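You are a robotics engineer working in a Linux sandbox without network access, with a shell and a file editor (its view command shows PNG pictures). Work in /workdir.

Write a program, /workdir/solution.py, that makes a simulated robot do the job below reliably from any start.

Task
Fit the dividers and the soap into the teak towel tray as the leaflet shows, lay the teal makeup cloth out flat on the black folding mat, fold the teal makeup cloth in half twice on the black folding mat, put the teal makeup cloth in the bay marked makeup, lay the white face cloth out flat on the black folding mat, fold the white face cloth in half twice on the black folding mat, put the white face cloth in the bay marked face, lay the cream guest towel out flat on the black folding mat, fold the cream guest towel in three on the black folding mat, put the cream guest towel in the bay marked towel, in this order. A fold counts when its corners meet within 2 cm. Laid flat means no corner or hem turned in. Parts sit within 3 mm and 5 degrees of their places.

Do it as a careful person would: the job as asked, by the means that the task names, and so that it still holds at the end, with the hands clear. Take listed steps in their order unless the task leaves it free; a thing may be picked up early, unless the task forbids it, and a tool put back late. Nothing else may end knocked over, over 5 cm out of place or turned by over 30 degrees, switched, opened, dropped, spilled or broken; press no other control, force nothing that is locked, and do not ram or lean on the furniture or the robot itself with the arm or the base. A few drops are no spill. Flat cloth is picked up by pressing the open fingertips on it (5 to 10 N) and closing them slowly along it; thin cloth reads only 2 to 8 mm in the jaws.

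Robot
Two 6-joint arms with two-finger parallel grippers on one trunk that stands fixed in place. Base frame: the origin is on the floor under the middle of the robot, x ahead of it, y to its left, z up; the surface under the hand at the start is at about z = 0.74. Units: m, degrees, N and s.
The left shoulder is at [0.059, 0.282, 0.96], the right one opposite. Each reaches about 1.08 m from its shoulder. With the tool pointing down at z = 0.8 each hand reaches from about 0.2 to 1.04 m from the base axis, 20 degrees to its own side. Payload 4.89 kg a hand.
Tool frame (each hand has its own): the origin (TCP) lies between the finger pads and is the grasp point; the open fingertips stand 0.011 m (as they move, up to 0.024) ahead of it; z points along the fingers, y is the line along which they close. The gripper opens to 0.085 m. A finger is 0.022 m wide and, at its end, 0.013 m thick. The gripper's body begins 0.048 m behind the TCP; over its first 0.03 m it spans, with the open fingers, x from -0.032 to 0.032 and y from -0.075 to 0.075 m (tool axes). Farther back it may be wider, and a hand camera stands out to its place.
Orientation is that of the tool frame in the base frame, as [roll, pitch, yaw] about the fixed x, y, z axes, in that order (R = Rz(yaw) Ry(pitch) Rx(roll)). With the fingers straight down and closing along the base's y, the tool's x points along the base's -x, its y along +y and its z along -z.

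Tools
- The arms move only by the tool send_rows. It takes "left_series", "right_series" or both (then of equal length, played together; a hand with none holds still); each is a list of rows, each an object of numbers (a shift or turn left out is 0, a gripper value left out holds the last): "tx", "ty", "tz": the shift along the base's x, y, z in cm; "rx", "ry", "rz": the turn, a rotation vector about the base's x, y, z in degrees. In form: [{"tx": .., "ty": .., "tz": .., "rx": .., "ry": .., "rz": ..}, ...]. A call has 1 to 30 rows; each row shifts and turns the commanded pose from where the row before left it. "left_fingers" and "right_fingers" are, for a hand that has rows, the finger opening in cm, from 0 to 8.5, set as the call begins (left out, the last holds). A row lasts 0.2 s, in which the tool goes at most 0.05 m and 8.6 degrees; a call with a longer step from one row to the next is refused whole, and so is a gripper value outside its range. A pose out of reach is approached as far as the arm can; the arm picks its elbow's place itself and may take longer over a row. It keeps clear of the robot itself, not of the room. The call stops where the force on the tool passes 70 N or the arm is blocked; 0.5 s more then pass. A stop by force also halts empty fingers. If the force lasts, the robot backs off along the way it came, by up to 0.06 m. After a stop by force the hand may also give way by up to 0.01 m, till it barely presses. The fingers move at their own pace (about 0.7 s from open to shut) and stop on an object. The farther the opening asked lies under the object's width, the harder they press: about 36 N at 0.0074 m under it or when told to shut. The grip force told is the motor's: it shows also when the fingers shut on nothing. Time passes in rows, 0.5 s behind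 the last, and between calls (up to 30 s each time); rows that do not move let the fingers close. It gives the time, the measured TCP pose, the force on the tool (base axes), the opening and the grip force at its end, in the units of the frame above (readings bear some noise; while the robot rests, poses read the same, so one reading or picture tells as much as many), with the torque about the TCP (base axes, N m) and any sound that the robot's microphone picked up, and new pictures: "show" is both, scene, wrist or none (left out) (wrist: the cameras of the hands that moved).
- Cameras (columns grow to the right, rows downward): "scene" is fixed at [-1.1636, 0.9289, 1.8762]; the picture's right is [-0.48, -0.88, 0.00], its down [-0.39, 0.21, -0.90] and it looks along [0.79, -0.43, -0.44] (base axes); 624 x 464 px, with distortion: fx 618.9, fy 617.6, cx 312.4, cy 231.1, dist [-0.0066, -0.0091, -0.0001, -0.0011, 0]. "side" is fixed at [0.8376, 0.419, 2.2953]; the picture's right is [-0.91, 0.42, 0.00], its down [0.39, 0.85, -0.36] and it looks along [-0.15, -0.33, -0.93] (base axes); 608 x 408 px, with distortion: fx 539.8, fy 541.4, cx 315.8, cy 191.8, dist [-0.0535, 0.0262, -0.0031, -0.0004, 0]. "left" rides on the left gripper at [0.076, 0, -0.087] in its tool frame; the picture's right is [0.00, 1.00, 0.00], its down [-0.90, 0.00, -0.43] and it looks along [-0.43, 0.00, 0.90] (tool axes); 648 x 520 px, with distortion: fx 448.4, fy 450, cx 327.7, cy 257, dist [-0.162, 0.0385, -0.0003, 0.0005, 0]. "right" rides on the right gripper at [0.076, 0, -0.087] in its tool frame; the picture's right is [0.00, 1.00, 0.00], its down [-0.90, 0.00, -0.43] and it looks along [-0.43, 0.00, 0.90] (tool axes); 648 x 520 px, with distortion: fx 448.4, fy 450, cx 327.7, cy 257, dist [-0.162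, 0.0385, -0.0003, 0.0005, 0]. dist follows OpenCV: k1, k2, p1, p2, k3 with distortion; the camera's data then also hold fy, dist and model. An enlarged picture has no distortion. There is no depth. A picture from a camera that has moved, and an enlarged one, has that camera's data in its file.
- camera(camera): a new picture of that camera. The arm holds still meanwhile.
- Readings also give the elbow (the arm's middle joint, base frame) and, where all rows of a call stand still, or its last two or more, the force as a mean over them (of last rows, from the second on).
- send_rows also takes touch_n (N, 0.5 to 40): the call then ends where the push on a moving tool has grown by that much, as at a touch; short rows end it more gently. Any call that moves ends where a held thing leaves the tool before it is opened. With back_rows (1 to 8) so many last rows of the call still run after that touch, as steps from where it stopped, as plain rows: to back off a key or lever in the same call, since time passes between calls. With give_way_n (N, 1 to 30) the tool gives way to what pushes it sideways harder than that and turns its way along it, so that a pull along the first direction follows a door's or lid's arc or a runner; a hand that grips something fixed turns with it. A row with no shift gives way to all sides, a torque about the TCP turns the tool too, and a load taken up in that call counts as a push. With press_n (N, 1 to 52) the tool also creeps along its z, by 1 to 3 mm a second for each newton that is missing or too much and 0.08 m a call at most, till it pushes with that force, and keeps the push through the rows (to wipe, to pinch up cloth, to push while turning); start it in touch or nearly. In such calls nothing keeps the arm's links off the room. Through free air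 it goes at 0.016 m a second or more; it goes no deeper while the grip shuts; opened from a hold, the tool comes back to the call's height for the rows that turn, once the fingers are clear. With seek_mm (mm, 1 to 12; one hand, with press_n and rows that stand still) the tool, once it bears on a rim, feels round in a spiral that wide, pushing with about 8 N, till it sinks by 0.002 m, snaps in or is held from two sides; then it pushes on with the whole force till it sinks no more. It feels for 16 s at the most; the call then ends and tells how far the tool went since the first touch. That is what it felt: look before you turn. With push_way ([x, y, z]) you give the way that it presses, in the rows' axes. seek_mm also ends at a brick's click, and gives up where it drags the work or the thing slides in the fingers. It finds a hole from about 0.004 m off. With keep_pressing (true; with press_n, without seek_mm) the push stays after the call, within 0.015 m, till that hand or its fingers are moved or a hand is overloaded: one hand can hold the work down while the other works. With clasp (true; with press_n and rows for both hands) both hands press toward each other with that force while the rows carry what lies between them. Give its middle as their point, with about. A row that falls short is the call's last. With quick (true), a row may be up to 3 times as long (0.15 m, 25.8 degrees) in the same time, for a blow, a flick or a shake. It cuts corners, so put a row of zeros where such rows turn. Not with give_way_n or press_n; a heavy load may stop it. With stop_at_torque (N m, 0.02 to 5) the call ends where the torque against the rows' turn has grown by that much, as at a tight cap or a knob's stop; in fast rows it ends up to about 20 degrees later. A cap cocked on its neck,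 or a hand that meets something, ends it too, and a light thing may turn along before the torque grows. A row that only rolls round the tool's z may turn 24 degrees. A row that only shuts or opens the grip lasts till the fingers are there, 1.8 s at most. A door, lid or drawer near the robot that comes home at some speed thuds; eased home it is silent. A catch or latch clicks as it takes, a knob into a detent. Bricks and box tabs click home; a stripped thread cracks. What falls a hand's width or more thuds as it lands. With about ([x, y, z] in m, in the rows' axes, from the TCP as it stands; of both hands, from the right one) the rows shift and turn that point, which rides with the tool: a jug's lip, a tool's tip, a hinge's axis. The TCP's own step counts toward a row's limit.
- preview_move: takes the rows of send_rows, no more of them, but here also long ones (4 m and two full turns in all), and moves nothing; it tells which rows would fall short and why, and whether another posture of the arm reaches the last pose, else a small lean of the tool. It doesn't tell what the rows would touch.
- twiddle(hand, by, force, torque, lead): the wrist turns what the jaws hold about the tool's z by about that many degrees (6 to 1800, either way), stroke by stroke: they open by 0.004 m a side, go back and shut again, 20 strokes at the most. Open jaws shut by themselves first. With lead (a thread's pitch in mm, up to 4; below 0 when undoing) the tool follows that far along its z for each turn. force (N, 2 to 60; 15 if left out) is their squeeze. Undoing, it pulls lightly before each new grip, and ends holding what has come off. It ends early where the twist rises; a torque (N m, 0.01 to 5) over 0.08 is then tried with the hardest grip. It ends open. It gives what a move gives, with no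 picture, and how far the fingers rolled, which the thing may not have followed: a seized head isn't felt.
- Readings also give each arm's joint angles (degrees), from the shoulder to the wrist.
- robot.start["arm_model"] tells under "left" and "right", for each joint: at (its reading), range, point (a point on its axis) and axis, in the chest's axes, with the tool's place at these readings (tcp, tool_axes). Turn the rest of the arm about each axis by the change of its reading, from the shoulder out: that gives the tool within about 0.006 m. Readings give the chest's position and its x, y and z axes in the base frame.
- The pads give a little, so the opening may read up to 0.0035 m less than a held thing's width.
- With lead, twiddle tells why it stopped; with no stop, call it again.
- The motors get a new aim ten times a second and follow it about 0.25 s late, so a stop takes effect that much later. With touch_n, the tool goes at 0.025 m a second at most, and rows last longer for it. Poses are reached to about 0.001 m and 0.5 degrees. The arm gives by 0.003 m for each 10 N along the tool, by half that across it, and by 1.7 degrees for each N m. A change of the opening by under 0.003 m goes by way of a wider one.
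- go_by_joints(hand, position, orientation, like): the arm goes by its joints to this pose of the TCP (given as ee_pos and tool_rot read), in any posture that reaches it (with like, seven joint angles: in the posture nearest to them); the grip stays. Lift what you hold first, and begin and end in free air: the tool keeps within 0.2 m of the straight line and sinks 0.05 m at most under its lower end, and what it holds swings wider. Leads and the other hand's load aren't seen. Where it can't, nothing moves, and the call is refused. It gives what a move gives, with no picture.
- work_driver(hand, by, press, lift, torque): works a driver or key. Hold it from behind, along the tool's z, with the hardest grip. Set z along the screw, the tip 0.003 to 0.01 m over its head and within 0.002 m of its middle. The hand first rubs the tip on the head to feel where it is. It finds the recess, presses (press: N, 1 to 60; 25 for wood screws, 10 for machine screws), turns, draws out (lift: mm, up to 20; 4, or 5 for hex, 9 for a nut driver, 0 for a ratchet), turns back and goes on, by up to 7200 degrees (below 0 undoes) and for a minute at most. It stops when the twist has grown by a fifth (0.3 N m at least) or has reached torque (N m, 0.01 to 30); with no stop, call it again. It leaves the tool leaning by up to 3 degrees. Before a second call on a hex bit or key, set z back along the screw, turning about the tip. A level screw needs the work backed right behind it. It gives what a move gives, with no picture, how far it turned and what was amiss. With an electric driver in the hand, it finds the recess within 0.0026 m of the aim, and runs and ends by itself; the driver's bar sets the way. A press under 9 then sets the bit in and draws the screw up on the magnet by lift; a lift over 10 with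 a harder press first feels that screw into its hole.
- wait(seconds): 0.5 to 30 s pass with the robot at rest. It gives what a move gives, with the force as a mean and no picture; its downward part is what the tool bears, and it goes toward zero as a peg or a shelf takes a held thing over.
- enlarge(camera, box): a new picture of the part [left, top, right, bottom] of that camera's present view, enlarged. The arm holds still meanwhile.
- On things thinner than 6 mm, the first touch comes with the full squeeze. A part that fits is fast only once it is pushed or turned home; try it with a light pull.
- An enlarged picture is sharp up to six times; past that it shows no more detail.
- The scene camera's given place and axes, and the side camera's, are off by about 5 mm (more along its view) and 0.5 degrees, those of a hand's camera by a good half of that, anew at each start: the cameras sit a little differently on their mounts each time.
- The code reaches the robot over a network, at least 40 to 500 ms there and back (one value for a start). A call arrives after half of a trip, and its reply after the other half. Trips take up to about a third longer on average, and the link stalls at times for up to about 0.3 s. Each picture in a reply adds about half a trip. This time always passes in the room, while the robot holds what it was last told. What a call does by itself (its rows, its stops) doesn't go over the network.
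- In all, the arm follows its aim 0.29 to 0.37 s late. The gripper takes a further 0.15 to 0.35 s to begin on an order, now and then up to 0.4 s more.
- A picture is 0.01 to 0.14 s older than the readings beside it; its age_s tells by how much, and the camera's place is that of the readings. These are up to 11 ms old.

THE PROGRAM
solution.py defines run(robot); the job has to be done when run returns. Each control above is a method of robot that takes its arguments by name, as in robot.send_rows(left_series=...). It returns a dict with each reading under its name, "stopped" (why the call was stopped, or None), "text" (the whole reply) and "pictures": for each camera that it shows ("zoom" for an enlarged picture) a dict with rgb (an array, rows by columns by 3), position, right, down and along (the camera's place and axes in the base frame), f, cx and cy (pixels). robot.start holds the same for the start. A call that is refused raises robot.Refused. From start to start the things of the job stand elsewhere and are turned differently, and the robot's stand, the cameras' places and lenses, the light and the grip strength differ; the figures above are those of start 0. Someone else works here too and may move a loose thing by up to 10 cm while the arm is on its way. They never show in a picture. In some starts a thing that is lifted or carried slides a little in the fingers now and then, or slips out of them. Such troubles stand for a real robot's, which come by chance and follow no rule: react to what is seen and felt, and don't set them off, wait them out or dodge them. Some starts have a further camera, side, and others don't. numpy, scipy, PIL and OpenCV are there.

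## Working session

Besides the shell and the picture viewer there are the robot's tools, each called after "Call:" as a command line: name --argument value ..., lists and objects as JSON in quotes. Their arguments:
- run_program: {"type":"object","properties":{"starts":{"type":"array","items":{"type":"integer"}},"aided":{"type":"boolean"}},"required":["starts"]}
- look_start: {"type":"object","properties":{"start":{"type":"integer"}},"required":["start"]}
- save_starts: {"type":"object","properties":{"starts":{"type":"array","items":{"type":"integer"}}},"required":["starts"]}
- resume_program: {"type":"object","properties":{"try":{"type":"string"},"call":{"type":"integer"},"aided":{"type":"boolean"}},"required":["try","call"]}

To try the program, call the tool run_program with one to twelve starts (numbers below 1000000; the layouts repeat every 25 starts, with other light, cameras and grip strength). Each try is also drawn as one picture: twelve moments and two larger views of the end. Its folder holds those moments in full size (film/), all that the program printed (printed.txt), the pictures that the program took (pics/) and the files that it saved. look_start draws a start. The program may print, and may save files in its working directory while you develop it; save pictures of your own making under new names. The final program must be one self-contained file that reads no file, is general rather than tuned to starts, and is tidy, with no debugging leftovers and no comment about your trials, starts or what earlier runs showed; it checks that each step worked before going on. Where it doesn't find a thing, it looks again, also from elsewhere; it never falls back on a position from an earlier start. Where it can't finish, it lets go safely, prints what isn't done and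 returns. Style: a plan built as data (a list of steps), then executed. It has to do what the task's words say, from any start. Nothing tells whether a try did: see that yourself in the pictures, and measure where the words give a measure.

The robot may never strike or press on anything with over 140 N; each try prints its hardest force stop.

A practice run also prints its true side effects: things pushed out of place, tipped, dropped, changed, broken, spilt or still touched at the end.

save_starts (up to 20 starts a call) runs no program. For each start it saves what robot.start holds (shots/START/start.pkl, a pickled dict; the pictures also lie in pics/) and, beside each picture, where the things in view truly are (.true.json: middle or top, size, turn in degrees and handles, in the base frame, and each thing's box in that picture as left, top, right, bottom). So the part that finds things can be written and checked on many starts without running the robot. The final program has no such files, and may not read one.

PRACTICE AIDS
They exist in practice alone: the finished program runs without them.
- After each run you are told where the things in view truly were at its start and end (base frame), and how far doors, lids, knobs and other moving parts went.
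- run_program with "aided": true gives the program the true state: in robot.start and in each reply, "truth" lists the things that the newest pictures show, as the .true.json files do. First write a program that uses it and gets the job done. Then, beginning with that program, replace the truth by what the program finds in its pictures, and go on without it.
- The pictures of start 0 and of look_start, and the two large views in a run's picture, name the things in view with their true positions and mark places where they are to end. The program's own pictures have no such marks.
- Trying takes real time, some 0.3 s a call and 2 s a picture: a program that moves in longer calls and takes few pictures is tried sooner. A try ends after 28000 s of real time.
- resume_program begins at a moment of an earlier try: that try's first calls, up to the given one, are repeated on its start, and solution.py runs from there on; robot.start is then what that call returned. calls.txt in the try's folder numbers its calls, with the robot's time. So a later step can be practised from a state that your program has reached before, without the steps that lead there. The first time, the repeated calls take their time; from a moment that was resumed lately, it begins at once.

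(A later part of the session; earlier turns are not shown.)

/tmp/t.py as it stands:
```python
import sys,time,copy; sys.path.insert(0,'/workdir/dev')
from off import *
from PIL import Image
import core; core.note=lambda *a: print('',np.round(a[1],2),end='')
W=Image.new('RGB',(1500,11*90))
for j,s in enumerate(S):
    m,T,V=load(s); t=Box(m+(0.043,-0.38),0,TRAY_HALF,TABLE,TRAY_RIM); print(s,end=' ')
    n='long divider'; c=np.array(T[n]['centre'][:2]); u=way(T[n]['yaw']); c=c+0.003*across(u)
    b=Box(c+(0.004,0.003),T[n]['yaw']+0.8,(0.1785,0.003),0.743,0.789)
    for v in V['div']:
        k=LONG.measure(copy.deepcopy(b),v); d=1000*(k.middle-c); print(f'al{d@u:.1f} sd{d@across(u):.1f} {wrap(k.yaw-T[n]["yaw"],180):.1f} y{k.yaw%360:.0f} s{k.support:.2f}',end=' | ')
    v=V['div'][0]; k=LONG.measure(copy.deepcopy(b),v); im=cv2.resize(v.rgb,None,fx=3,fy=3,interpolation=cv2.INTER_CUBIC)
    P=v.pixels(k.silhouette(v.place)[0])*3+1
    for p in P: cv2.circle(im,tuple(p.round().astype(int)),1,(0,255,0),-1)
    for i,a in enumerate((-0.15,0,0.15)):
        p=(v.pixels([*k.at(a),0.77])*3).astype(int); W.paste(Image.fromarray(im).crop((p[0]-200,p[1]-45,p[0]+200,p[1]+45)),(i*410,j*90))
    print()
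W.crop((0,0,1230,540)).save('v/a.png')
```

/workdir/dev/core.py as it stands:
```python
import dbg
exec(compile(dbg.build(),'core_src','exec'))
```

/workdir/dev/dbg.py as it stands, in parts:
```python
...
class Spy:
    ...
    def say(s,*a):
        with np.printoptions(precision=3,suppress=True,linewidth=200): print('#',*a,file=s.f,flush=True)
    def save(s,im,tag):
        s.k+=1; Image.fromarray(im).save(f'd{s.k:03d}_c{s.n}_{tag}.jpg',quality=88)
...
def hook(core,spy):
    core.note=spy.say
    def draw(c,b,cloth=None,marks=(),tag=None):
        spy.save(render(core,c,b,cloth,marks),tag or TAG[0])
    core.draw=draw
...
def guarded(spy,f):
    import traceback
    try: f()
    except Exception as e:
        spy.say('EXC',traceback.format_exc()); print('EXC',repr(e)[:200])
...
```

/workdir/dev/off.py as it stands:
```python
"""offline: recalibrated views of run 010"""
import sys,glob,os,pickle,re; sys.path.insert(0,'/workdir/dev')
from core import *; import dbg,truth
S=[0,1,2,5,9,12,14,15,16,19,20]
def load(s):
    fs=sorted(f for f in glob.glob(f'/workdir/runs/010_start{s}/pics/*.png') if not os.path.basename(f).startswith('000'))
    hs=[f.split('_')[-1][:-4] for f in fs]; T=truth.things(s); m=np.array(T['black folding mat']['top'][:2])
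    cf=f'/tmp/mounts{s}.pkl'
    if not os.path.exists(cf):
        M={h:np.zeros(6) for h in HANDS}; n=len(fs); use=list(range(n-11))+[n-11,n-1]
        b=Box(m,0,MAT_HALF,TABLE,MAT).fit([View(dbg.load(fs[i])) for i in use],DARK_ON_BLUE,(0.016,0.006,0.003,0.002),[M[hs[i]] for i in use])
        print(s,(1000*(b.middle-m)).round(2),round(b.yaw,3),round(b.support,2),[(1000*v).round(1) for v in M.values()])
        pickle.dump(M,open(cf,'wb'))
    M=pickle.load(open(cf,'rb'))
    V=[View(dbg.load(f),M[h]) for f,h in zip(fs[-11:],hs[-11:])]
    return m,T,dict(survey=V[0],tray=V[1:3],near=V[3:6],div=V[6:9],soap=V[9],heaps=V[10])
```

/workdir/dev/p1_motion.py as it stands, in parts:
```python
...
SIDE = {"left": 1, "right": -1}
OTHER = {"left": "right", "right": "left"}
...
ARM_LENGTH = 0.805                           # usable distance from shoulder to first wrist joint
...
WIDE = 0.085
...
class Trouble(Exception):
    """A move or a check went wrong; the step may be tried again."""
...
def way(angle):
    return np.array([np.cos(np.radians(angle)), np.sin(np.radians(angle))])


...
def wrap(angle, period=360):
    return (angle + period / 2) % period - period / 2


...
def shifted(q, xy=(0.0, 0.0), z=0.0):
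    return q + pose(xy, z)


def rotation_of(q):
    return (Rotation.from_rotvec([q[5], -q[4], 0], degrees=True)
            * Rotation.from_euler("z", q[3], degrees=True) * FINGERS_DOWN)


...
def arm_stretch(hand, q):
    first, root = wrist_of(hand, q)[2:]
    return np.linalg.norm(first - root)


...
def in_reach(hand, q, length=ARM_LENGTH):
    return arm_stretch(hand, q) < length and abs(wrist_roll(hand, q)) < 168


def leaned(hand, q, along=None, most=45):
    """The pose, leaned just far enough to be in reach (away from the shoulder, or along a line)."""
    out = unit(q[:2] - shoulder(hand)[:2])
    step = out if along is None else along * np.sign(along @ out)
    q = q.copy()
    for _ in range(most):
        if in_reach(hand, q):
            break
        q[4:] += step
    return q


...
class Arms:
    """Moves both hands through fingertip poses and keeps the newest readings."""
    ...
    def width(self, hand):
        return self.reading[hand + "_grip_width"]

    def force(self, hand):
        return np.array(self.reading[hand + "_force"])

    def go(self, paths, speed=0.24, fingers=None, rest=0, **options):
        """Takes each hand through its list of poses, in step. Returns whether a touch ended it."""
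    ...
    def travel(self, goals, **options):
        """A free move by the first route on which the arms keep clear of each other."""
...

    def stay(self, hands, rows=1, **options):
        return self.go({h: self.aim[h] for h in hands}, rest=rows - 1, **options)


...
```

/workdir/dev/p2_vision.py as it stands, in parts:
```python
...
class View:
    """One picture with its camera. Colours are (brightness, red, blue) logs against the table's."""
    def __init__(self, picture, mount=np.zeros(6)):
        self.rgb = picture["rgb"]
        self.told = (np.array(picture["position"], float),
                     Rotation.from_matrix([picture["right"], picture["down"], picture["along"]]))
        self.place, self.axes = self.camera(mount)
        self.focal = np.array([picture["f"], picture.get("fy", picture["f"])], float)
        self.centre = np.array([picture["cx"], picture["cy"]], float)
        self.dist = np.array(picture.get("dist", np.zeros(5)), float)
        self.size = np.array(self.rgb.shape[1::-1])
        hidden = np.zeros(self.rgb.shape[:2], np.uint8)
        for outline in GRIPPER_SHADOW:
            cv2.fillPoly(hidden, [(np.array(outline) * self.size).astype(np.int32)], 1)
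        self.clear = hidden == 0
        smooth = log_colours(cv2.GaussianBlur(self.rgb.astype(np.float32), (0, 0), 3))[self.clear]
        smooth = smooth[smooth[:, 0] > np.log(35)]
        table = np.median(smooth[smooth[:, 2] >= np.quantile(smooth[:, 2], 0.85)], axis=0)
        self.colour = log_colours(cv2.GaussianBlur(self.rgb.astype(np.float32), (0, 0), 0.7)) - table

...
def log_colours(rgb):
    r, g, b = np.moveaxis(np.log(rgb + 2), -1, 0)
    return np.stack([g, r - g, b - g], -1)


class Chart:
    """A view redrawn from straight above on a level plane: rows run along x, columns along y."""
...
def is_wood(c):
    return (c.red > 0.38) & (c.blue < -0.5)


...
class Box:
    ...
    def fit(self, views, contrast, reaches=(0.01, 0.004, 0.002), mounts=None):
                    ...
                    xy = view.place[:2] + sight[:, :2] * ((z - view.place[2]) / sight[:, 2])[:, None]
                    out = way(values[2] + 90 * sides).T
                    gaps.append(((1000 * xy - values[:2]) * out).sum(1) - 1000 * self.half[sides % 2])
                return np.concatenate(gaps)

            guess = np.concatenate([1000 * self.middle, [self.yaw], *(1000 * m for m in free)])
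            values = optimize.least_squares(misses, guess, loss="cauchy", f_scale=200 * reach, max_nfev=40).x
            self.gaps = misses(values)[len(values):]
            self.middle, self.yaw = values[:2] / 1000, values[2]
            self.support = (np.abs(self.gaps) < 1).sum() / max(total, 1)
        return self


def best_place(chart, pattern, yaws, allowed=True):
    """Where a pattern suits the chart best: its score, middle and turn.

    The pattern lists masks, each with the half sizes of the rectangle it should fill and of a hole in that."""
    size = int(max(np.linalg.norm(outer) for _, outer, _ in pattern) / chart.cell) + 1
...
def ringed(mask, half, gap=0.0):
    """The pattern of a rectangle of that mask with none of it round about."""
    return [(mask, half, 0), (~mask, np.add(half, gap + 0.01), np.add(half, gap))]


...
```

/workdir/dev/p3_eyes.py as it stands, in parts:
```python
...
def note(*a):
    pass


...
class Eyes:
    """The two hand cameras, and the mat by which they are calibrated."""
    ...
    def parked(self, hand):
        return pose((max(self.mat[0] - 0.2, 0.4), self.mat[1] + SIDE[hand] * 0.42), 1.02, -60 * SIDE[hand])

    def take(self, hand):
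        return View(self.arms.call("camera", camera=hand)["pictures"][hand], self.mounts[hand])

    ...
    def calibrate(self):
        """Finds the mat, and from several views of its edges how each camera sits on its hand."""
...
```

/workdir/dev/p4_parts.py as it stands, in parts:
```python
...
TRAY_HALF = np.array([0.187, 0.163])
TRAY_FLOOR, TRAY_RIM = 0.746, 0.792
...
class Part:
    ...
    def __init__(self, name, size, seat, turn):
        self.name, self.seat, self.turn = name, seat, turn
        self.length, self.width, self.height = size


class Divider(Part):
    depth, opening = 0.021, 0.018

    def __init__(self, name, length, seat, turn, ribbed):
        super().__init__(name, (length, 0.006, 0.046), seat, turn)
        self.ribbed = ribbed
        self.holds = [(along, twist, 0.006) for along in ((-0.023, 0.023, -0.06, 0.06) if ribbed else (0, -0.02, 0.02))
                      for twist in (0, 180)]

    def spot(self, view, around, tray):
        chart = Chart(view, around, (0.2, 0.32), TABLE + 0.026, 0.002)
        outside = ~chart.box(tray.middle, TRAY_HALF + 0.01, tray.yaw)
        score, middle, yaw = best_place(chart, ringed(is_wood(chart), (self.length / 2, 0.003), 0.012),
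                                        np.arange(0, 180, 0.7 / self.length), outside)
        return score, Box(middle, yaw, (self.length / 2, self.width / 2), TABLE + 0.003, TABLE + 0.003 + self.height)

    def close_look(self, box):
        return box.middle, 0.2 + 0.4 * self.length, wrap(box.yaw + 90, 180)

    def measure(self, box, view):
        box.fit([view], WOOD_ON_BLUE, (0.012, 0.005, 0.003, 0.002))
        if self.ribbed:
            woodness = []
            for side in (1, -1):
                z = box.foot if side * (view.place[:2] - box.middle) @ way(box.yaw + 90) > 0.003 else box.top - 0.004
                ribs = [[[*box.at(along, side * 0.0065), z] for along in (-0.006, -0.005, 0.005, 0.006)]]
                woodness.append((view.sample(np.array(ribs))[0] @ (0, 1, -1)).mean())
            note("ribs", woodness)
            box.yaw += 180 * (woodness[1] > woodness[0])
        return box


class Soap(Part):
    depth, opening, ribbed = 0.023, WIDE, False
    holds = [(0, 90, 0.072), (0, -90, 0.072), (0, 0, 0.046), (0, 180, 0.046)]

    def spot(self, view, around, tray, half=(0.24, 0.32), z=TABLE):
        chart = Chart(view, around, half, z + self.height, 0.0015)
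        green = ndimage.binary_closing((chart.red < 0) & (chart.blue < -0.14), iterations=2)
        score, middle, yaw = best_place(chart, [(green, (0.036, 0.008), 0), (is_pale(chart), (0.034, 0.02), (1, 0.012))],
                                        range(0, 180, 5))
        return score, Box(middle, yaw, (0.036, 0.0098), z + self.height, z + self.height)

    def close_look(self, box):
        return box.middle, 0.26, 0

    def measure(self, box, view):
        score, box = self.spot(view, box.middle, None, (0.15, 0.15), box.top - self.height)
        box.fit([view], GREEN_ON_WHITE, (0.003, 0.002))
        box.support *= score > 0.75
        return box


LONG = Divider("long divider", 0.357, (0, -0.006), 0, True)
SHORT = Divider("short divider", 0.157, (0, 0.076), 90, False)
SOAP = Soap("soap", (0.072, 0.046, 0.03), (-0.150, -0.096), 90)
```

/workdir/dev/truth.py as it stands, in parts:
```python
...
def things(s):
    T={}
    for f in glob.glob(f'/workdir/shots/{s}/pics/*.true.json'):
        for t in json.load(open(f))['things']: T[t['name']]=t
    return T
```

View /workdir/v/a.png

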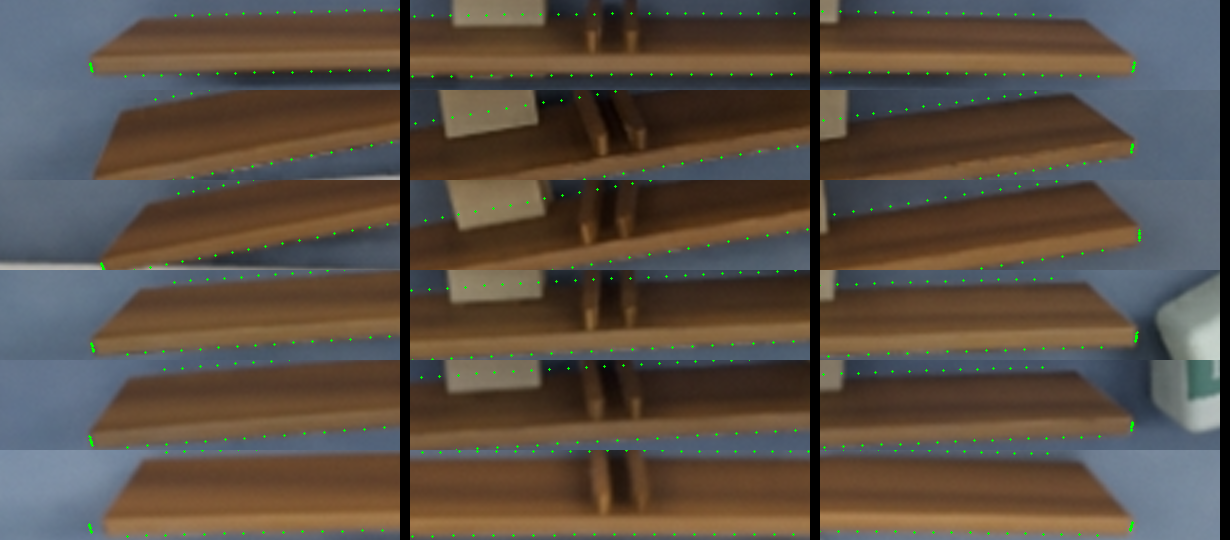

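```bash
cd /workdir; python - <<'E'
s=open('dev/p4_parts.py').read()
s=s.replace('''        box.fit([view], WOOD_ON_BLUE, (0.012, 0.005, 0.003, 0.002))
''','''        stands = [Box(box.middle, box.yaw, box.half, z, z + self.height) for z in (TABLE, TABLE + 0.0045)]
        box = min((b.fit([view], WOOD_ON_BLUE, (0.014, 0.006, 0.004, 0.004)) for b in stands),
                  key=lambda b: np.minimum(np.abs(b.gaps), 2).mean())
''')
s=s.replace('''            note("ribs", woodness)
''','''            note("ribs", woodness)
''')
s+='''

class Grip:
    """How a hand holds a part: where along it, turned how far against it, and leaning how far between the pads."""

    def __init__(self, part, hand, along, twist, width, lean):
        self.part, self.hand, self.along, self.twist, self.width, self.lean = part, hand, along, twist, width, lean

    def pose(self, middle, top, yaw, tilt=0.0, askew=0.0):
        """The hand's pose for a place of the part's top; tilt lifts its front end, askew leans the pads."""
        tool = wrap(yaw + self.twist)
        z = top - self.part.depth + self.along * np.radians(tilt)
        xy = middle + (self.along + self.part.depth * np.radians(tilt)) * way(yaw)
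        return pose(xy, z, tool, self.lean * way(tool) + tilt * way(yaw) + askew * way(tool + 90))

    def reaches(self, *place, **lean):
        q = self.pose(*place, **lean)
        return in_reach(self.hand, q, 0.811) and in_reach(self.hand, shifted(q, z=0.025), 0.813)


class TrayWork:
    """Fits the dividers and the soap into the tray."""

    def __init__(self, arms, eyes):
        self.arms, self.eyes = arms, eyes
        self.tray = None

    def find_tray(self):
        target = self.eyes.mat + (0.04, -0.38) if self.tray is None else self.tray.middle
        for distance in (0.5, 0.6, 0.5, 0.6):
            view = self.eyes.view("right", target, distance, 0, TRAY_RIM)
            chart = Chart(view, target, (0.34, 0.36), TRAY_RIM, 0.003)
            score, middle, yaw = best_place(chart, ringed(is_wood(chart), TRAY_HALF), range(-21, 22, 3))
            tray = Box(middle, yaw, TRAY_HALF, TABLE, TRAY_RIM).fit([view], WOOD_ON_BLUE)
            note("tray", score, tray.middle, tray.yaw, tray.support)
            if score > 0.7 and tray.support > 0.6 and np.linalg.norm(tray.middle - target) < 0.03:
                self.tray = tray
                return
            target = middle
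        raise Trouble("the tray is not in sight")

    def find(self, part):
        """Searches the table for the part, then measures it from close by."""
        areas = [self.tray.at(0.26, 0.03), self.eyes.mat + (0.2, -0.08), self.eyes.mat, self.tray.at(0.2, -0.25)]
        for around in sorted(areas, key=lambda a: np.linalg.norm(a - part.last_seen(self.tray))):
            hand = "right" if around[1] < 0.1 else "left"
            score, box = part.spot(self.eyes.view(hand, around, 0.52), around, self.tray)
            note("spot", part.name, score, box.middle, box.yaw)
            if score > 0.8:
                box = part.measure(box, self.eyes.view(hand, *part.close_look(box), box.top))
                note("found", part.name, box.middle, box.yaw, box.top, box.support)
                if box.support > 0.4:
                    return box
        raise Trouble(f"the {part.name} is not in sight")

    def goal(self, part, grip):
        """The part's middle, top and turn when it is home; a part without ribs may go in either way round."""
        turns = [self.tray.yaw + part.turn + half for half in ((0,) if part.ribbed else (0, 180))]
        yaw = min(turns, key=lambda turn: abs(wrap(turn + grip.twist - 10 * SIDE[grip.hand] * -1)))
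        return self.tray.at(*part.seat), TRAY_FLOOR + part.height, yaw

    def choose_grip(self, part, box):
        """The plainest grip in reach, how far askew it must begin, and whether it also serves in the tray."""
        options = [(2.5 * abs(askew) + 0.4 * abs(lean) + 80 * abs(hold[0]) + 40 * (hold[2] < part.holds[0][2])
                    + abs(wrap(box.yaw + hold[1] - 15)) / 30 + 3 * (hand == "left"), Grip(part, hand, *hold, lean), askew)
                   for hand in HANDS for hold in part.free_holds(box) for lean in range(-20, 21, 4)
                   for askew in range(-12, 13, 2)]
        best = None
        for cost, grip, askew in sorted(options, key=lambda option: option[0]):
            if best and cost > best[0] + 12:
                break
            if grip.reaches(box.middle, box.top, box.yaw, askew=askew):
                middle, top, yaw = self.goal(part, grip)
                if grip.width == part.holds[0][2] and grip.reaches(middle, top + 0.05, yaw):
                    return grip, askew, True
                best = best or (cost, grip, askew)
        if not best:
            raise Trouble(f"the {part.name} is out of reach")
        return best[1], best[2], False

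    def pick_up(self, part, box, grip, askew):
        arms, hand = self.arms, grip.hand
        q = grip.pose(box.middle, box.top, box.yaw, askew=askew)
        arms.travel({hand: leaned(hand, shifted(q, z=0.09)), OTHER[hand]: self.eyes.parked(OTHER[hand])}, fingers={hand: WIDE})
        now = part.measure(box, self.eyes.take(hand))
        note("hover", now.middle, now.yaw, now.support)
        if now.support < 0.3 or np.linalg.norm(now.middle - box.middle) > 0.006:
            raise Trouble(f"the {part.name} has moved")
        axis = rotation_of(q).apply([0, 0, 1])
        arms.go({hand: shifted(q, -0.03 * axis[:2], -0.03 * axis[2])}, fingers={hand: min(WIDE, grip.width + part.play)}, rest=2)
        if arms.go({hand: q}, speed=0.03, touch_n=5):
            raise Trouble(f"the fingers met something beside the {part.name}")
        arms.stay([hand], fingers={hand: 0})
        self.check_hold(part, grip)
        arms.go({hand: shifted(q, z=0.025)}, speed=0.04)
        self.check_hold(part, grip)

    def check_hold(self, part, grip):
        if not -0.0045 < self.arms.width(grip.hand) - grip.width < 0.003:
            raise Trouble(f"the {part.name} is not between the fingers")

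    def carry(self, part, grip, box, middle, yaw):
        """Takes the held part to just above a place, high enough to pass over the tray and the rack."""
        top = TRAY_RIM + 0.018 + part.height
        start = grip.pose(box.middle, top, box.yaw)
        end = grip.pose(middle, top, yaw)
        self.arms.go({grip.hand: [leaned(grip.hand, start, length=0.811), leaned(grip.hand, (start + end) / 2), end]}, speed=0.16)
        self.check_hold(part, grip)

    def let_go(self, grip):
        arms, hand = self.arms, grip.hand
        arms.stay([hand], fingers={hand: min(WIDE, grip.width + grip.part.play * 0.7)})
        arms.go({hand: shifted(arms.aim[hand], z=0.035)}, speed=0.08)

    def set_down(self, part, grip, box):
        """Stands the held part on the mat, from where it can be taken afresh."""
        yaw = min((90, -90), key=lambda turn: abs(wrap(turn + grip.twist - wrap(box.yaw + grip.twist) * 0.9)))
        self.carry(part, grip, box, self.eyes.mat + (0, 0.03), yaw)
        q = grip.pose(self.eyes.mat + (0, 0.03), MAT + part.height, yaw)
        self.arms.go({grip.hand: shifted(q, z=0.02)})
        self.arms.go({grip.hand: shifted(q, z=-0.012)}, speed=0.03, touch_n=6)
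        self.let_go(grip)
        part.place = self.eyes.mat

    def insert(self, part, grip):
        """Lowers the held part home. A divider goes in by one end first, which is then set against its wall."""
        arms, hand = self.arms, grip.hand
        middle, top, yaw = self.goal(part, grip)
        path = []
        if isinstance(part, Divider):
            end = np.sign(way(yaw) @ way(self.tray.yaw + 135))
            tilt = -end * np.degrees(0.018 / part.length)
            swing = part.height * np.radians(tilt) * way(yaw)
            lip = TRAY_RIM + part.height
            arms.go({hand: grip.pose(middle - 0.0025 * end * way(yaw) - swing, lip + 0.016, yaw, tilt)}, speed=0.06)
            if arms.go({hand: grip.pose(middle - 0.0025 * end * way(yaw) - swing, lip, yaw, tilt)}, speed=0.025, touch_n=6):
                raise Trouble(f"the {part.name}'s end missed its slot")
            arms.go({hand: grip.pose(middle + 0.001 * end * way(yaw) - swing, lip, yaw, tilt)}, speed=0.01)
            path = [grip.pose(middle + 0.001 * end * way(yaw), lip - 0.012, yaw)]
        arms.go({hand: path + [grip.pose(middle, top - 0.012, yaw)]}, speed=0.025, touch_n=part.push)
        short = arms.aim[hand][2] - grip.pose(middle, top, yaw)[2]
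        note("inserted", part.name, short, arms.aim[hand][:2] - grip.pose(middle, top, yaw)[:2], arms.force(hand))
        if short > 0.012:
            raise Trouble(f"the {part.name} did not go down")

    def press_home(self, part, hand):
        """Presses the part down with shut fingers and tells by their height whether it is seated."""
        arms = self.arms
        q = pose(self.tray.at(*part.seat), TRAY_FLOOR + part.height, arms.aim[hand][3], arms.aim[hand][4:] * 0)
        arms.go({hand: shifted(q, z=0.012)}, speed=0.06, fingers={hand: 0}, rest=3)
        arms.go({hand: shifted(q, z=-0.006)}, speed=0.025, touch_n=10)
        proud = arms.aim[hand][2] - q[2]
        note("pressed", part.name, proud, arms.force(hand))
        arms.go({hand: shifted(q, z=0.05)})
        return abs(proud) < 0.003

    def fit(self, part):
        self.find_tray()
        for _ in range(3):
            box = self.find(part)
            grip, askew, direct = self.choose_grip(part, box)
            note("grip", grip.hand, grip.along, grip.twist, grip.lean, askew, direct)
            self.pick_up(part, box, grip, askew)
            if direct:
                break
            self.set_down(part, grip, box)
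        else:
            raise Trouble(f"no grip on the {part.name} will serve in the tray")
        middle, top, yaw = self.goal(part, grip)
        self.carry(part, grip, box, middle, yaw)
        try:
            self.insert(part, grip)
        except Trouble:
            self.check_hold(part, grip)
            self.set_down(part, grip, Box(middle, yaw, box.half, TRAY_FLOOR, top))
            raise
        self.let_go(grip)
        if isinstance(part, Divider) and not self.press_home(part, grip.hand):
            raise Trouble(f"the {part.name} is not seated")
'''
s=s.replace('''        self.length, self.width, self.height = size

''','''        self.length, self.width, self.height = size
        self.place = None

    def last_seen(self, tray):
        return tray.at(*self.usual) if self.place is None else self.place

    def free_holds(self, box):
        return self.holds

''',1)
s=s.replace("    depth, opening = 0.021, 0.018","    depth, play, push, usual = 0.021, 0.012, 12, (0.26, 0.03)")
s=s.replace("    depth, opening, ribbed = 0.023, WIDE, False","    depth, play, push, usual, ribbed = 0.023, 0.013, 4, (0.2, 0.3), False")
s=s.replace("abs(wrap(turn + grip.twist - 10 * SIDE[grip.hand] * -1))","abs(wrap(turn + grip.twist + 10 * SIDE[grip.hand]))")
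open('dev/p4_parts.py','w').write(s)
s=open('dev/p1_motion.py').read()
s=s.replace("def leaned(hand, q, along=None, most=45):","def leaned(hand, q, along=None, length=ARM_LENGTH):").replace('''    for _ in range(most):
        if in_reach(hand, q):''','''    for _ in range(45):
        if arm_stretch(hand, q) < length:''')
open('dev/p1_motion.py','w').write(s)
E
python /tmp/t.py | cut -c1-120; python - <<'E'
import sys,time; sys.path.insert(0,'/workdir/dev')
from core import *; import truth
for s in range(25):
    T=truth.things(s)
    m=np.array(T['black folding mat']['top'][:2]) if 'black folding mat' in T else np.array([0.545,0.03])
    w=TrayWork(None,None); w.tray=Box(m+(0.043,-0.38),0,TRAY_HALF,TABLE,TRAY_RIM); o=[]
    for p,n in ((LONG,'long divider'),(SHORT,'short divider'),(SOAP,'green bath soap')):
        b=Box(T[n]['centre'][:2],T[n]['yaw']+180,(0,0),0.74,T[n]['foot_top_z'][1]); g,a,d=w.choose_grip(p,b)
        o.append(f"{g.hand[0]} {g.along} yaw{wrap(b.yaw+g.twist):.0f} w{g.width} l{g.lean} a{a} {'' if d else 'VIA'}")
    print(s,*o,sep=' | ')
E
```

```text
0  [0.07 0.58]al-1.7 sd1.4 -0.3 y91 s0.83 |  [0.14 0.91]al0.5 sd-0.2 -0.4 y91 s0.97 |  [0.13 0.7 ]al1.2 sd1.8 -0.4 y91 s
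1  [0.1  0.66]al-1.3 sd1.2 -0.3 y96 s0.50 |  [0.   0.81]al-0.9 sd1.6 -0.2 y96 s0.81 |  [0.08 0.31]al2.6 sd0.9 -0.4 y96 s
2  [0.09 0.63]al-1.6 sd2.0 0.2 y101 s0.59 |  [0.07 0.53]al-1.3 sd-0.2 0.2 y101 s0.80 |  [0.04 0.74]al2.7 sd3.1 0.2 y101 
5  [0.04 0.53]al-2.0 sd1.1 0.3 y93 s0.60 |  [0.11 0.51]al-2.6 sd1.0 0.3 y93 s0.81 |  [0.13 0.71]al1.4 sd0.1 0.2 y93 s0.8
9  [0.04 0.64]al-2.8 sd0.7 -0.1 y92 s0.52 |  [0.01 0.64]al-2.3 sd0.1 -0.2 y92 s0.79 |  [0.06 0.76]al-1.6 sd1.2 -0.1 y92 
12  [0.18 0.58]al-0.2 sd0.1 0.2 y89 s0.56 |  [0.11 0.66]al1.0 sd0.4 0.2 y89 s0.98 |  [0.11 0.72]al-0.4 sd1.6 0.1 y89 s0.
14  [0.1 0.6]al-0.7 sd0.6 0.2 y91 s0.50 |  [0.11 0.56]al-1.5 sd0.8 0.1 y91 s0.83 |  [0.09 0.68]al1.4 sd0.5 0.1 y91 s0.79
15  [0.12 0.7 ]al0.1 sd-0.8 0.1 y89 s0.56 |  [0.14 0.66]al0.3 sd-0.8 0.1 y89 s0.98 |  [0.13 0.61]al-0.6 sd-0.8 0.0 y89 s
16  [0.06 0.79]al-0.9 sd0.6 -0.1 y83 s0.56 |  [0.07 0.77]al-2.0 sd0.9 -0.1 y83 s0.79 |  [0.09 0.75]al1.5 sd1.9 -0.1 y83 
19  [0.06 0.66]al-0.8 sd1.3 -0.5 y92 s0.50 |  [0.09 0.79]al-2.6 sd2.4 -0.5 y91 s0.80 |  [0.12 0.7 ]al1.5 sd-1.3 -0.6 y91
20  [0.04 0.81]al-0.2 sd0.2 0.0 y85 s0.56 |  [0.09 0.64]al-2.9 sd1.2 -0.0 y85 s0.85 |  [0.1 0.6]al1.5 sd0.0 0.0 y85 s0.8
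0 | r -0.023 yaw91 w0.006 l0 a0  | r 0 yaw91 w0.006 l0 a0  | r 0 yaw69 w0.072 l0 a0 
1 | r -0.06 yaw96 w0.006 l16 a-4  | r 0 yaw96 w0.006 l20 a0  | l 0 yaw99 w0.072 l0 a0 
2 | r 0.023 yaw101 w0.006 l0 a0  | r 0 yaw101 w0.006 l0 a0  | r 0 yaw27 w0.072 l0 a0 
3 | r -0.023 yaw95 w0.006 l0 a0  | r 0 yaw95 w0.006 l0 a0  | r 0 yaw9 w0.072 l0 a0 
4 | r -0.023 yaw85 w0.006 l0 a0  | r 0 yaw85 w0.006 l0 a0  | r 0 yaw69 w0.072 l0 a0 
5 | r -0.023 yaw93 w0.006 l0 a0  | r 0 yaw93 w0.006 l0 a0  | r 0 yaw35 w0.072 l0 a0 
6 | r -0.023 yaw86 w0.006 l0 a0  | r 0 yaw86 w0.006 l0 a0  | r 0 yaw-10 w0.072 l0 a0 
7 | r -0.023 yaw96 w0.006 l0 a0  | r 0 yaw96 w0.006 l0 a0  | r 0 yaw-26 w0.072 l0 a0 
8 | r -0.023 yaw85 w0.006 l0 a0  | r 0 yaw85 w0.006 l0 a0  | r 0 yaw-23 w0.072 l0 a0 
9 | r -0.023 yaw92 w0.006 l0 a0  | r 0 yaw92 w0.006 l0 a0  | r 0 yaw15 w0.072 l16 a0 
10 | r -0.023 yaw88 w0.006 l0 a0  | r 0 yaw88 w0.006 l0 a0  | r 0 yaw87 w0.072 l0 a0 
11 | r -0.023 yaw84 w0.006 l0 a0  | r 0 yaw84 w0.006 l0 a0  | r 0 yaw-64 w0.072 l0 a0 
12 | r -0.023 yaw89 w0.006 l0 a-6  | r 0 yaw85 w0.006 l0 a0  | r 0 yaw-75 w0.072 l0 a0 
13 | r -0.023 yaw92 w0.006 l0 a0  | r 0 yaw92 w0.006 l0 a0  | r 0 yaw39 w0.072 l4 a0 
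14 | r 0.023 yaw91 w0.006 l0 a-4  | r 0 yaw91 w0.006 l0 a0  | r 0 yaw3 w0.072 l0 a0 
15 | r 0.06 yaw89 w0.006 l-4 a-4  | r 0 yaw89 w0.006 l0 a0  | r 0 yaw6 w0.072 l0 a0 
16 | r -0.023 yaw83 w0.006 l0 a0  | r 0 yaw83 w0.006 l0 a0  | r 0 yaw65 w0.072 l0 a0 
17 | r -0.023 yaw94 w0.006 l0 a0  | r 0 yaw94 w0.006 l0 a0  | r 0 yaw10 w0.072 l0 a0 
18 | r -0.023 yaw90 w0.006 l0 a0  | r 0 yaw90 w0.006 l0 a0  | r 0 yaw-47 w0.072 l0 a0 
19 | r -0.06 yaw92 w0.006 l0 a0  | r 0 yaw92 w0.006 l0 a0  | r 0 yaw90 w0.072 l0 a0 
20 | r -0.023 yaw85 w0.006 l0 a0  | r 0 yaw85 w0.006 l0 a0  | r 0 yaw3 w0.072 l8 a0 
21 | r -0.023 yaw94 w0.006 l0 a0  | r 0 yaw94 w0.006 l0 a0  | r 0 yaw12 w0.072 l0 a0 
22 | r -0.023 yaw86 w0.006 l4 a0  | r 0 yaw86 w0.006 l0 a0  | r 0 yaw57 w0.072 l4 a0 
23 | r -0.023 yaw89 w0.006 l0 a0  | r 0 yaw89 w0.006 l0 a0  | r 0 yaw-11 w0.072 l0 a0 
24 | r -0.023 yaw90 w0.006 l0 a0  | r 0 yaw90 w0.006 l0 a0  | r 0 yaw71 w0.072 l0 a0 
```

```bash
cd /workdir; python - <<'E'
s=open('dev/p2_vision.py').read()
s=s.replace('''            self.middle, self.yaw = values[:2] / 1000, values[2]
            self.support = (np.abs(self.gaps) < 1).sum() / max(total, 1)
        return self
''','''            self.middle, self.yaw = values[:2] / 1000, values[2]
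        self.support = (np.abs(self.gaps) < 1.2).sum() / max(total, 1)
        sides = np.concatenate([sides for _, _, sides in found])
        for side in (0, 1):
            ahead, behind = (self.gaps[sides == side + k] for k in (0, 2))
            if min(len(ahead), len(behind)) > 2:
                self.middle += way(self.yaw + 90 * side) * (np.median(ahead) - np.median(behind)) / 2000
        return self
''')
open('dev/p2_vision.py','w').write(s)
s=open('dev/p4_parts.py').read()
s=s.replace("self.eyes.mat + (0, 0.03)","self.eyes.mat")
open('dev/p4_parts.py','w').write(s)
s=open('dev/p1_motion.py').read()
s=s.replace('''    def stay(self, hands''','''    def clear_away(self):
        """Opens the hands and lifts them, as far as they will go."""
        for attempt in (lambda: self.stay(HANDS, fingers={h: min(WIDE, self.width(h) + 0.015) for h in HANDS}),
                        *(lambda h=h: self.go({h: leaned(h, shifted(self.aim[h], z=max(0, 0.9 - self.aim[h][2])))})
                          for h in HANDS)):
            try:
                attempt()
            except Trouble:
                pass

    def stay(self, hands''')
open('dev/p1_motion.py','w').write(s)
E
python /tmp/t.py | cut -c1-50
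cat > solution.py <<'E'
import sys,os; sys.path.insert(0,'/workdir/dev')
import core,dbg,truth,numpy as np
from core import *
def run(robot):
    spy=dbg.Spy(robot); dbg.hook(core,spy)
    def main():
        a=Arms(spy); e=Eyes(a); e.calibrate(); w=TrayWork(a,e)
        for p in (LONG,SHORT,SOAP):
            for k in range(3):
                try: w.fit(p); break
                except Trouble as t: spy.say('TROUBLE',t); print(p.name,t); a.clear_away()
        v=e.view('right',w.tray.middle,0.45,0,0.79); spy.save(v.rgb,'end')
    dbg.guarded(spy,main)
E
cat > dev/replay.py <<'E'
"""kinematic fake whose camera returns the stored picture nearest in pose (python errors only)"""
import fake,glob,dbg,numpy as np,os
class Near(fake.Fake):
    def __init__(s,st,pat):
        super().__init__(st); s.P=[dbg.load(f) for f in sorted(glob.glob(pat))]
    def camera(s,camera):
        from scipy.spatial.transform import Rotation as R
        Q=R.from_euler('xyz',s.s[camera+'_tool_rot'],degrees=True); p=np.array(s.s[camera+'_ee_pos'])+Q.apply([.076,0,-.087]); r=Q.apply([0,1,0])
        return dict(pictures={camera:min(s.P,key=lambda k:np.linalg.norm(k['position']-p)+0.1*np.linalg.norm(k['right']-r))},stopped=None,text='')
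E
mkdir -p /tmp/x_start0 && cd /tmp/x_start0 && python - <<'E'
import sys; sys.path[:0]=['/workdir/dev','/workdir']
import replay,solution,core
core.TrayWork.check_hold=lambda *a:None
r=replay.Near(0,'/workdir/runs/010_start0/pics/*_[lr]*.png')
o=r.send_rows
r.send_rows=lambda **k: dict(o(**k),stopped=None)
solution.run(r)
E
grep "^#" log.txt | cut -c1-170 | tail -40; tail -5 log.txt
```

```text
0  [0.06 0.68]al-0.6 sd1.5 -0.3 y91 s0.84 |  [0.14
1  [0.04 0.91]al0.6 sd1.7 -0.3 y96 s0.54 |  [-0.01
2  [0.05 0.87]al-0.5 sd2.5 0.2 y101 s0.67 |  [0.07
5  [0.03 0.74]al-0.9 sd1.4 0.3 y93 s0.72 |  [0.11 
9  [-0.01  0.75]al-1.6 sd1.2 -0.1 y92 s0.60 |  [0.
12  [0.09 0.71]al-0.2 sd0.9 0.2 y89 s0.56 |  [0.1 
14  [0.04 0.81]al0.2 sd1.2 0.2 y91 s0.50 |  [0.11 
15  [0.06 0.8 ]al0.1 sd-0.1 0.1 y89 s0.57 |  [0.14
16  [0.02 0.86]al-0.9 sd1.1 -0.1 y83 s0.62 |  [0.0
19  [0.03 0.87]al0.5 sd1.7 -0.5 y92 s0.68 |  [0.1 
20  [0.02 0.86]al-0.2 sd0.6 0.0 y85 s0.66 |  [0.08
long divider the tray is not in sight
long divider the tray is not in sight
long divider the tray is not in sight
short divider the tray is not in sight
short divider the tray is not in sight
short divider the tray is not in sight
soap the tray is not in sight
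soap the tray is not in sight
soap the tray is not in sight
EXC AttributeError("'NoneType' object has no attribute 'middle'")
# tray 0.6027472615242004 [ 0.846 -0.45 ] 0.11086186796738 0.3364485981308411
# tray 0.6050806045532227 [ 0.864 -0.45 ] 0.13784069598612209 0.2796208530805687
# tray 0.6071690320968628 [ 0.848 -0.433] 11.076059273880078 0.04329004329004329
# TROUBLE the tray is not in sight
# tray 0.5871186852455139 [ 0.72  -0.449] 0.41696166604244933 0.717948717948718
# tray 0.6027472615242004 [ 0.846 -0.45 ] 0.11086186796738 0.3364485981308411
# tray 0.6050806045532227 [ 0.864 -0.45 ] 0.13784069598612209 0.2796208530805687
# tray 0.6071690320968628 [ 0.848 -0.433] 11.076059273880078 0.04329004329004329
# TROUBLE the tray is not in sight
# tray 0.5871186852455139 [ 0.72  -0.449] 0.41696166604244933 0.717948717948718
# tray 0.6027472615242004 [ 0.846 -0.45 ] 0.11086186796738 0.3364485981308411
# tray 0.6050806045532227 [ 0.864 -0.45 ] 0.13784069598612209 0.2796208530805687
# tray 0.6071690320968628 [ 0.848 -0.433] 11.076059273880078 0.04329004329004329
# TROUBLE the tray is not in sight
# tray 0.5871186852455139 [ 0.72  -0.449] 0.41696166604244933 0.717948717948718
# tray 0.6027472615242004 [ 0.846 -0.45 ] 0.11086186796738 0.3364485981308411
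# tray 0.6050806045532227 [ 0.864 -0.45 ] 0.13784069598612209 0.2796208530805687
# tray 0.6071690320968628 [ 0.848 -0.433] 11.076059273880078 0.04329004329004329
# TROUBLE the tray is not in sight
# tray 0.5871186852455139 [ 0.72  -0.449] 0.41696166604244933 0.717948717948718
# tray 0.6027472615242004 [ 0.846 -0.45 ] 0.11086186796738 0.3364485981308411
# tray 0.6050806045532227 [ 0.864 -0.45 ] 0.13784069598612209 0.2796208530805687
# tray 0.6071690320968628 [ 0.848 -0.433] 11.076059273880078 0.04329004329004329
# TROUBLE the tray is not in sight
# tray 0.5871186852455139 [ 0.72  -0.449] 0.41696166604244933 0.717948717948718
# tray 0.6027472615242004 [ 0.846 -0.45 ] 0.11086186796738 0.3364485981308411
# tray 0.6050806045532227 [ 0.864 -0.45 ] 0.13784069598612209 0.2796208530805687
# tray 0.6071690320968628 [ 0.848 -0.433] 11.076059273880078 0.04329004329004329
# TROUBLE the tray is not in sight
# tray 0.5871186852455139 [ 0.72  -0.449] 0.41696166604244933 0.717948717948718
# tray 0.6027472615242004 [ 0.846 -0.45 ] 0.11086186796738 0.3364485981308411
# tray 0.6050806045532227 [ 0.864 -0.45 ] 0.13784069598612209 0.2796208530805687
# tray 0.6071690320968628 [ 0.848 -0.433] 11.076059273880078 0.04329004329004329
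# TROUBLE the tray is not in sight
# tray 0.5871186852455139 [ 0.72  -0.449] 0.41696166604244933 0.717948717948718
# tray 0.6027472615242004 [ 0.846 -0.45 ] 0.11086186796738 0.3364485981308411
# tray 0.6050806045532227 [ 0.864 -0.45 ] 0.13784069598612209 0.2796208530805687
# tray 0.6071690320968628 [ 0.848 -0.433] 11.076059273880078 0.04329004329004329
# TROUBLE the tray is not in sight
# EXC Traceback (most recent call last):
  File "/workdir/solution.py", line 12, in main
    v=e.view('right',w.tray.middle,0.45,0,0.79); spy.save(v.rgb,'end')
                     ^^^^^^^^^^^^^
AttributeError: 'NoneType' object has no attribute 'middle'
```

```bash
cd /workdir; python - <<'E'
import sys; sys.path.insert(0,'/workdir/dev')
from off import *
np.set_printoptions(precision=2,suppress=True,linewidth=200)
for s in (0,9,14,19):
    m,T,V=load(s); print(s)
    fs=sorted(f for f in glob.glob(f'/workdir/runs/010_start{s}/pics/*_right.png'))[1::2]
    out=[]
    for f in fs:
        v=View(dbg.load(f)); raw=log_colours(cv2.GaussianBlur(v.rgb.astype(np.float32),(0,0),0.7)); ref=(raw-v.colour)[0,0]
        c=Chart(v,m+(0,-0.2),(0.2,0.5),0.745,0.003); mat=c.box(m,MAT_HALF-0.02)&c.seen; tab=c.box(m+(0.16,-0.05),(0.008,0.12))&c.seen; tr=c.box(m+(0.043,-0.38),(0.15,0.12))&c.seen
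        col=np.dstack([c.light,c.red,c.blue])+ref
        print('  ref',ref,*[f'{n}{np.median(col[k],0)}' for n,k in (('tab',tab),('mat',mat),('tray',tr)) if k.sum()>50], np.quantile(col[tr][:,1:]-ref[1:],[.05,.95],axis=0).T.ravel() if tr.sum()>50 else '')
E
```

```text
0
  ref [ 4.77 -0.17  0.18] tab[ 4.84 -0.16  0.17] mat[ 4.56 -0.06  0.09] tray[ 4.86  0.2  -0.27] [ 0.26  0.44 -0.62 -0.29]
  ref [ 4.82 -0.16  0.18] tab[ 4.88 -0.16  0.17] mat[ 4.62 -0.06  0.09] tray[ 4.91  0.18 -0.19] [ 0.3   0.39 -0.49 -0.29]
  ref [ 4.71 -0.16  0.18] tab[ 4.81 -0.15  0.16] mat[ 4.54 -0.06  0.09] tray[ 4.83  0.2  -0.26] [ 0.26  0.41 -0.55 -0.32]
  ref [ 4.9  -0.15  0.16] tray[ 4.84  0.21 -0.29] [ 0.24  0.42 -0.6  -0.29]
  ref [ 4.48 -0.14  0.17] tab[ 4.7  -0.16  0.18] mat[ 4.55 -0.06  0.09] tray[ 4.86  0.18 -0.24] [ 0.23  0.43 -0.65 -0.28]
  ref [ 4.66 -0.16  0.18] tab[ 4.82 -0.15  0.16] tray[ 4.79  0.21 -0.25] [ 0.33  0.4  -0.51 -0.34]
  ref [ 4.65 -0.15  0.17] tray[ 4.78  0.19 -0.23] [ 0.24  0.37 -0.49 -0.3 ]
9
  ref [ 4.63 -0.17  0.19] tab[ 4.69 -0.16  0.18] mat[ 4.44 -0.07  0.12] tray[ 4.66  0.18 -0.26] [ 0.21  0.44 -0.61 -0.25]
  ref [ 4.7  -0.16  0.18] tab[ 4.76 -0.15  0.18] mat[ 4.51 -0.07  0.12] 
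  ref [ 4.68 -0.15  0.18] tab[ 4.7  -0.14  0.18] mat[ 4.46 -0.07  0.12] tray[ 4.71  0.19 -0.22] [ 0.24  0.39 -0.53 -0.28]
  ref [ 4.76 -0.14  0.17] tray[ 4.64  0.23 -0.33] [ 0.23  0.4  -0.66 -0.31]
  ref [ 4.5  -0.17  0.2 ] tray[ 4.73  0.18 -0.18] [ 0.23  0.38 -0.47 -0.3 ]
  ref [ 4.54 -0.16  0.19] tab[ 4.72 -0.13  0.16] mat[ 4.45 -0.07  0.12] tray[ 4.77  0.16 -0.14] [ 0.23  0.36 -0.44 -0.27]
  ref [ 4.52 -0.18  0.2 ] tab[ 4.77 -0.15  0.17] 
14
  ref [ 4.73 -0.23  0.18] tab[ 4.82 -0.22  0.17] mat[ 4.55 -0.12  0.1 ] tray[ 4.81  0.15 -0.31] [ 0.26  0.46 -0.66 -0.27]
  ref [ 4.73 -0.23  0.18] tab[ 4.77 -0.22  0.17] mat[ 4.49 -0.13  0.1 ] 
  ref [ 4.85 -0.21  0.17] tab[ 4.77 -0.22  0.18] mat[ 4.55 -0.12  0.1 ] tray[ 4.84  0.15 -0.3 ] [ 0.25  0.43 -0.63 -0.28]
  ref [ 4.85 -0.2   0.17] tray[ 4.72  0.2  -0.39] [ 0.26  0.43 -0.71 -0.34]
  ref [ 4.63 -0.22  0.19] tray[ 4.79  0.15 -0.28] [ 0.26  0.42 -0.57 -0.35]
  ref [ 4.71 -0.22  0.18] tab[ 4.86 -0.2   0.16] tray[ 4.95  0.11 -0.18] [ 0.23  0.36 -0.47 -0.29]
  ref [ 4.61 -0.24  0.2 ] tab[ 4.81 -0.21  0.17] mat[ 4.51 -0.12  0.1 ] tray[ 4.85  0.13 -0.25] [ 0.26  0.42 -0.55 -0.35]
19
  ref [ 4.49 -0.08  0.14] tab[ 4.56 -0.08  0.13] mat[4.31 0.02 0.05] tray[ 4.64  0.25 -0.37] [ 0.18  0.46 -0.69 -0.28]
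  ref [ 4.64 -0.09  0.13] tab[ 4.68 -0.08  0.12] mat[4.41 0.02 0.05] 
  ref [ 4.66 -0.07  0.12] tab[ 4.66 -0.07  0.12] mat[4.42 0.02 0.05] tray[ 4.72  0.27 -0.32] [ 0.24  0.41 -0.6  -0.31]
  ref [ 4.69 -0.07  0.11] tray[ 4.54  0.33 -0.45] [ 0.28  0.43 -0.73 -0.34]
  ref [ 4.46 -0.07  0.13] tray[ 4.66  0.27 -0.28] [ 0.22  0.38 -0.5  -0.33]
  ref [ 4.49 -0.08  0.14] mat[4.29 0.03 0.05] tray[ 4.66  0.24 -0.25] [ 0.24  0.37 -0.51 -0.31]
  ref [ 4.54 -0.09  0.15] tab[ 4.67 -0.07  0.12] mat[4.4  0.02 0.05] 
```

```bash
cd /workdir; python - <<'E'
s=open('dev/p2_vision.py').read()
s=s.replace("(c.red > 0.38) & (c.blue < -0.5)","(c.red > 0.17) & (c.red - c.blue > 0.47)")
s=s.replace('''        self.colour = log''','''        table = np.median(smooth[np.abs(smooth - table)[:, 1:].max(1) < 0.045], axis=0)
        self.colour = log''')
open('dev/p2_vision.py','w').write(s)
E
cd /tmp/x_start0 && cat > /tmp/fk.py <<'E'
import sys; sys.path[:0]=['/workdir/dev','/workdir']
import replay,solution,core
core.TrayWork.check_hold=lambda *a:None
r=replay.Near(0,sys.argv[1])
o=r.send_rows
r.send_rows=lambda **k: dict(o(**k),stopped=None)
solution.run(r)
E
python /tmp/fk.py '/workdir/runs/010_start0/pics/*_[lr]*.png'; grep "^#" log.txt | cut -c1-170 | head -32; tail -3 log.txt
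```

```text
long divider the long divider is not seated
long divider the long divider is not seated
long divider the long divider is not seated
short divider the short divider is not seated
short divider the short divider is not seated
short divider the short divider is not seated
# mat 0.972355842590332 [ 0.592 -0.07 ] 0.0
# calibrated [ 0.596 -0.07 ] 0.11723247060191588 0.9265593561368209 0.1489029380401803 [array([ 3.616,  2.03 , -2.454,  3.715,  1.692,  7.357]), array([-0.867,  4.157, -2
# tray 0.7869700789451599 [ 0.64 -0.45] 0.1226908693968358 1.0
# spot long divider 0.9651725888252258 [ 0.91  -0.447] 90.19607843137254
# ribs [np.float64(0.6596094109117985), np.float64(0.037132019526325166)]
# found long divider [ 0.906 -0.446] 90.73842330176264 0.7905 0.9029850746268657
# grip right -0.023 0 0 0 True
# ribs [np.float64(0.8759691044688225), np.float64(0.13173662312328815)]
# hover [ 0.905 -0.445] 90.70045067823078 0.9722222222222222
# inserted long divider -0.01200000000000001 [0. 0.] [ 0.5 -0.7  0.4]
# pressed long divider -0.006000000000000005 [ 0.5 -0.7  0.4]
# TROUBLE the long divider is not seated
# tray 0.7850947380065918 [ 0.64 -0.45] 0.12283737432066894 1.0
# spot long divider 0.9651725888252258 [ 0.91  -0.447] 90.19607843137254
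# ribs [np.float64(0.6596094109117985), np.float64(0.037132019526325166)]
# found long divider [ 0.906 -0.446] 90.73779252351447 0.7905 0.9029850746268657
# grip right -0.023 0 0 0 True
# ribs [np.float64(0.8759691044688225), np.float64(0.13173662312328815)]
# hover [ 0.905 -0.445] 90.70050068296285 0.9722222222222222
# inserted long divider -0.01200000000000001 [0. 0.] [ 0.5 -0.7  0.4]
# pressed long divider -0.006000000000000005 [ 0.5 -0.7  0.4]
# TROUBLE the long divider is not seated
# tray 0.7850947380065918 [ 0.64 -0.45] 0.1225641066385689 1.0
# spot long divider 0.9651725888252258 [ 0.91  -0.447] 90.19607843137254
# ribs [np.float64(0.6596094109117985), np.float64(0.037132019526325166)]
# found long divider [ 0.906 -0.446] 90.73824912060294 0.7905 0.9029850746268657
# grip right -0.023 0 0 0 True
# ribs [np.float64(0.8759691044688225), np.float64(0.13173662312328815)]
# hover [ 0.905 -0.445] 90.70044108408221 0.9722222222222222
# inserted long divider -0.01200000000000001 [0. 0.] [ 0.5 -0.7  0.4]
# pressed long divider -0.006000000000000005 [ 0.5 -0.7  0.4]
# TROUBLE the long divider is not seated
180 t=262.0 (0) 3  R [0.4898,-0.5461,0.8] [-180,0,-180] F[0.5,-0.7,0.4] w0.08109999999999999 g0.1 
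181 t=264.6 (0) 9 {'right_fingers': 8.5} L [0.4,0.3498,1.044] [180,0,120] F[1.2,0.6,-0.3] w0.085 g0.1 R [0.6915,-0.4498,1.1366] [180,-14,180] F[0.5,-0.7,0.4] w0.085 g0.1 
182 camera {'camera': 'right'}
```

```bash
cd /workdir; sed -i 's/if score > 0.7 and tray.support > 0.6/if score > 0.6 and tray.support > 0.6/' dev/p4_parts.py
```

```text
(no output)
```

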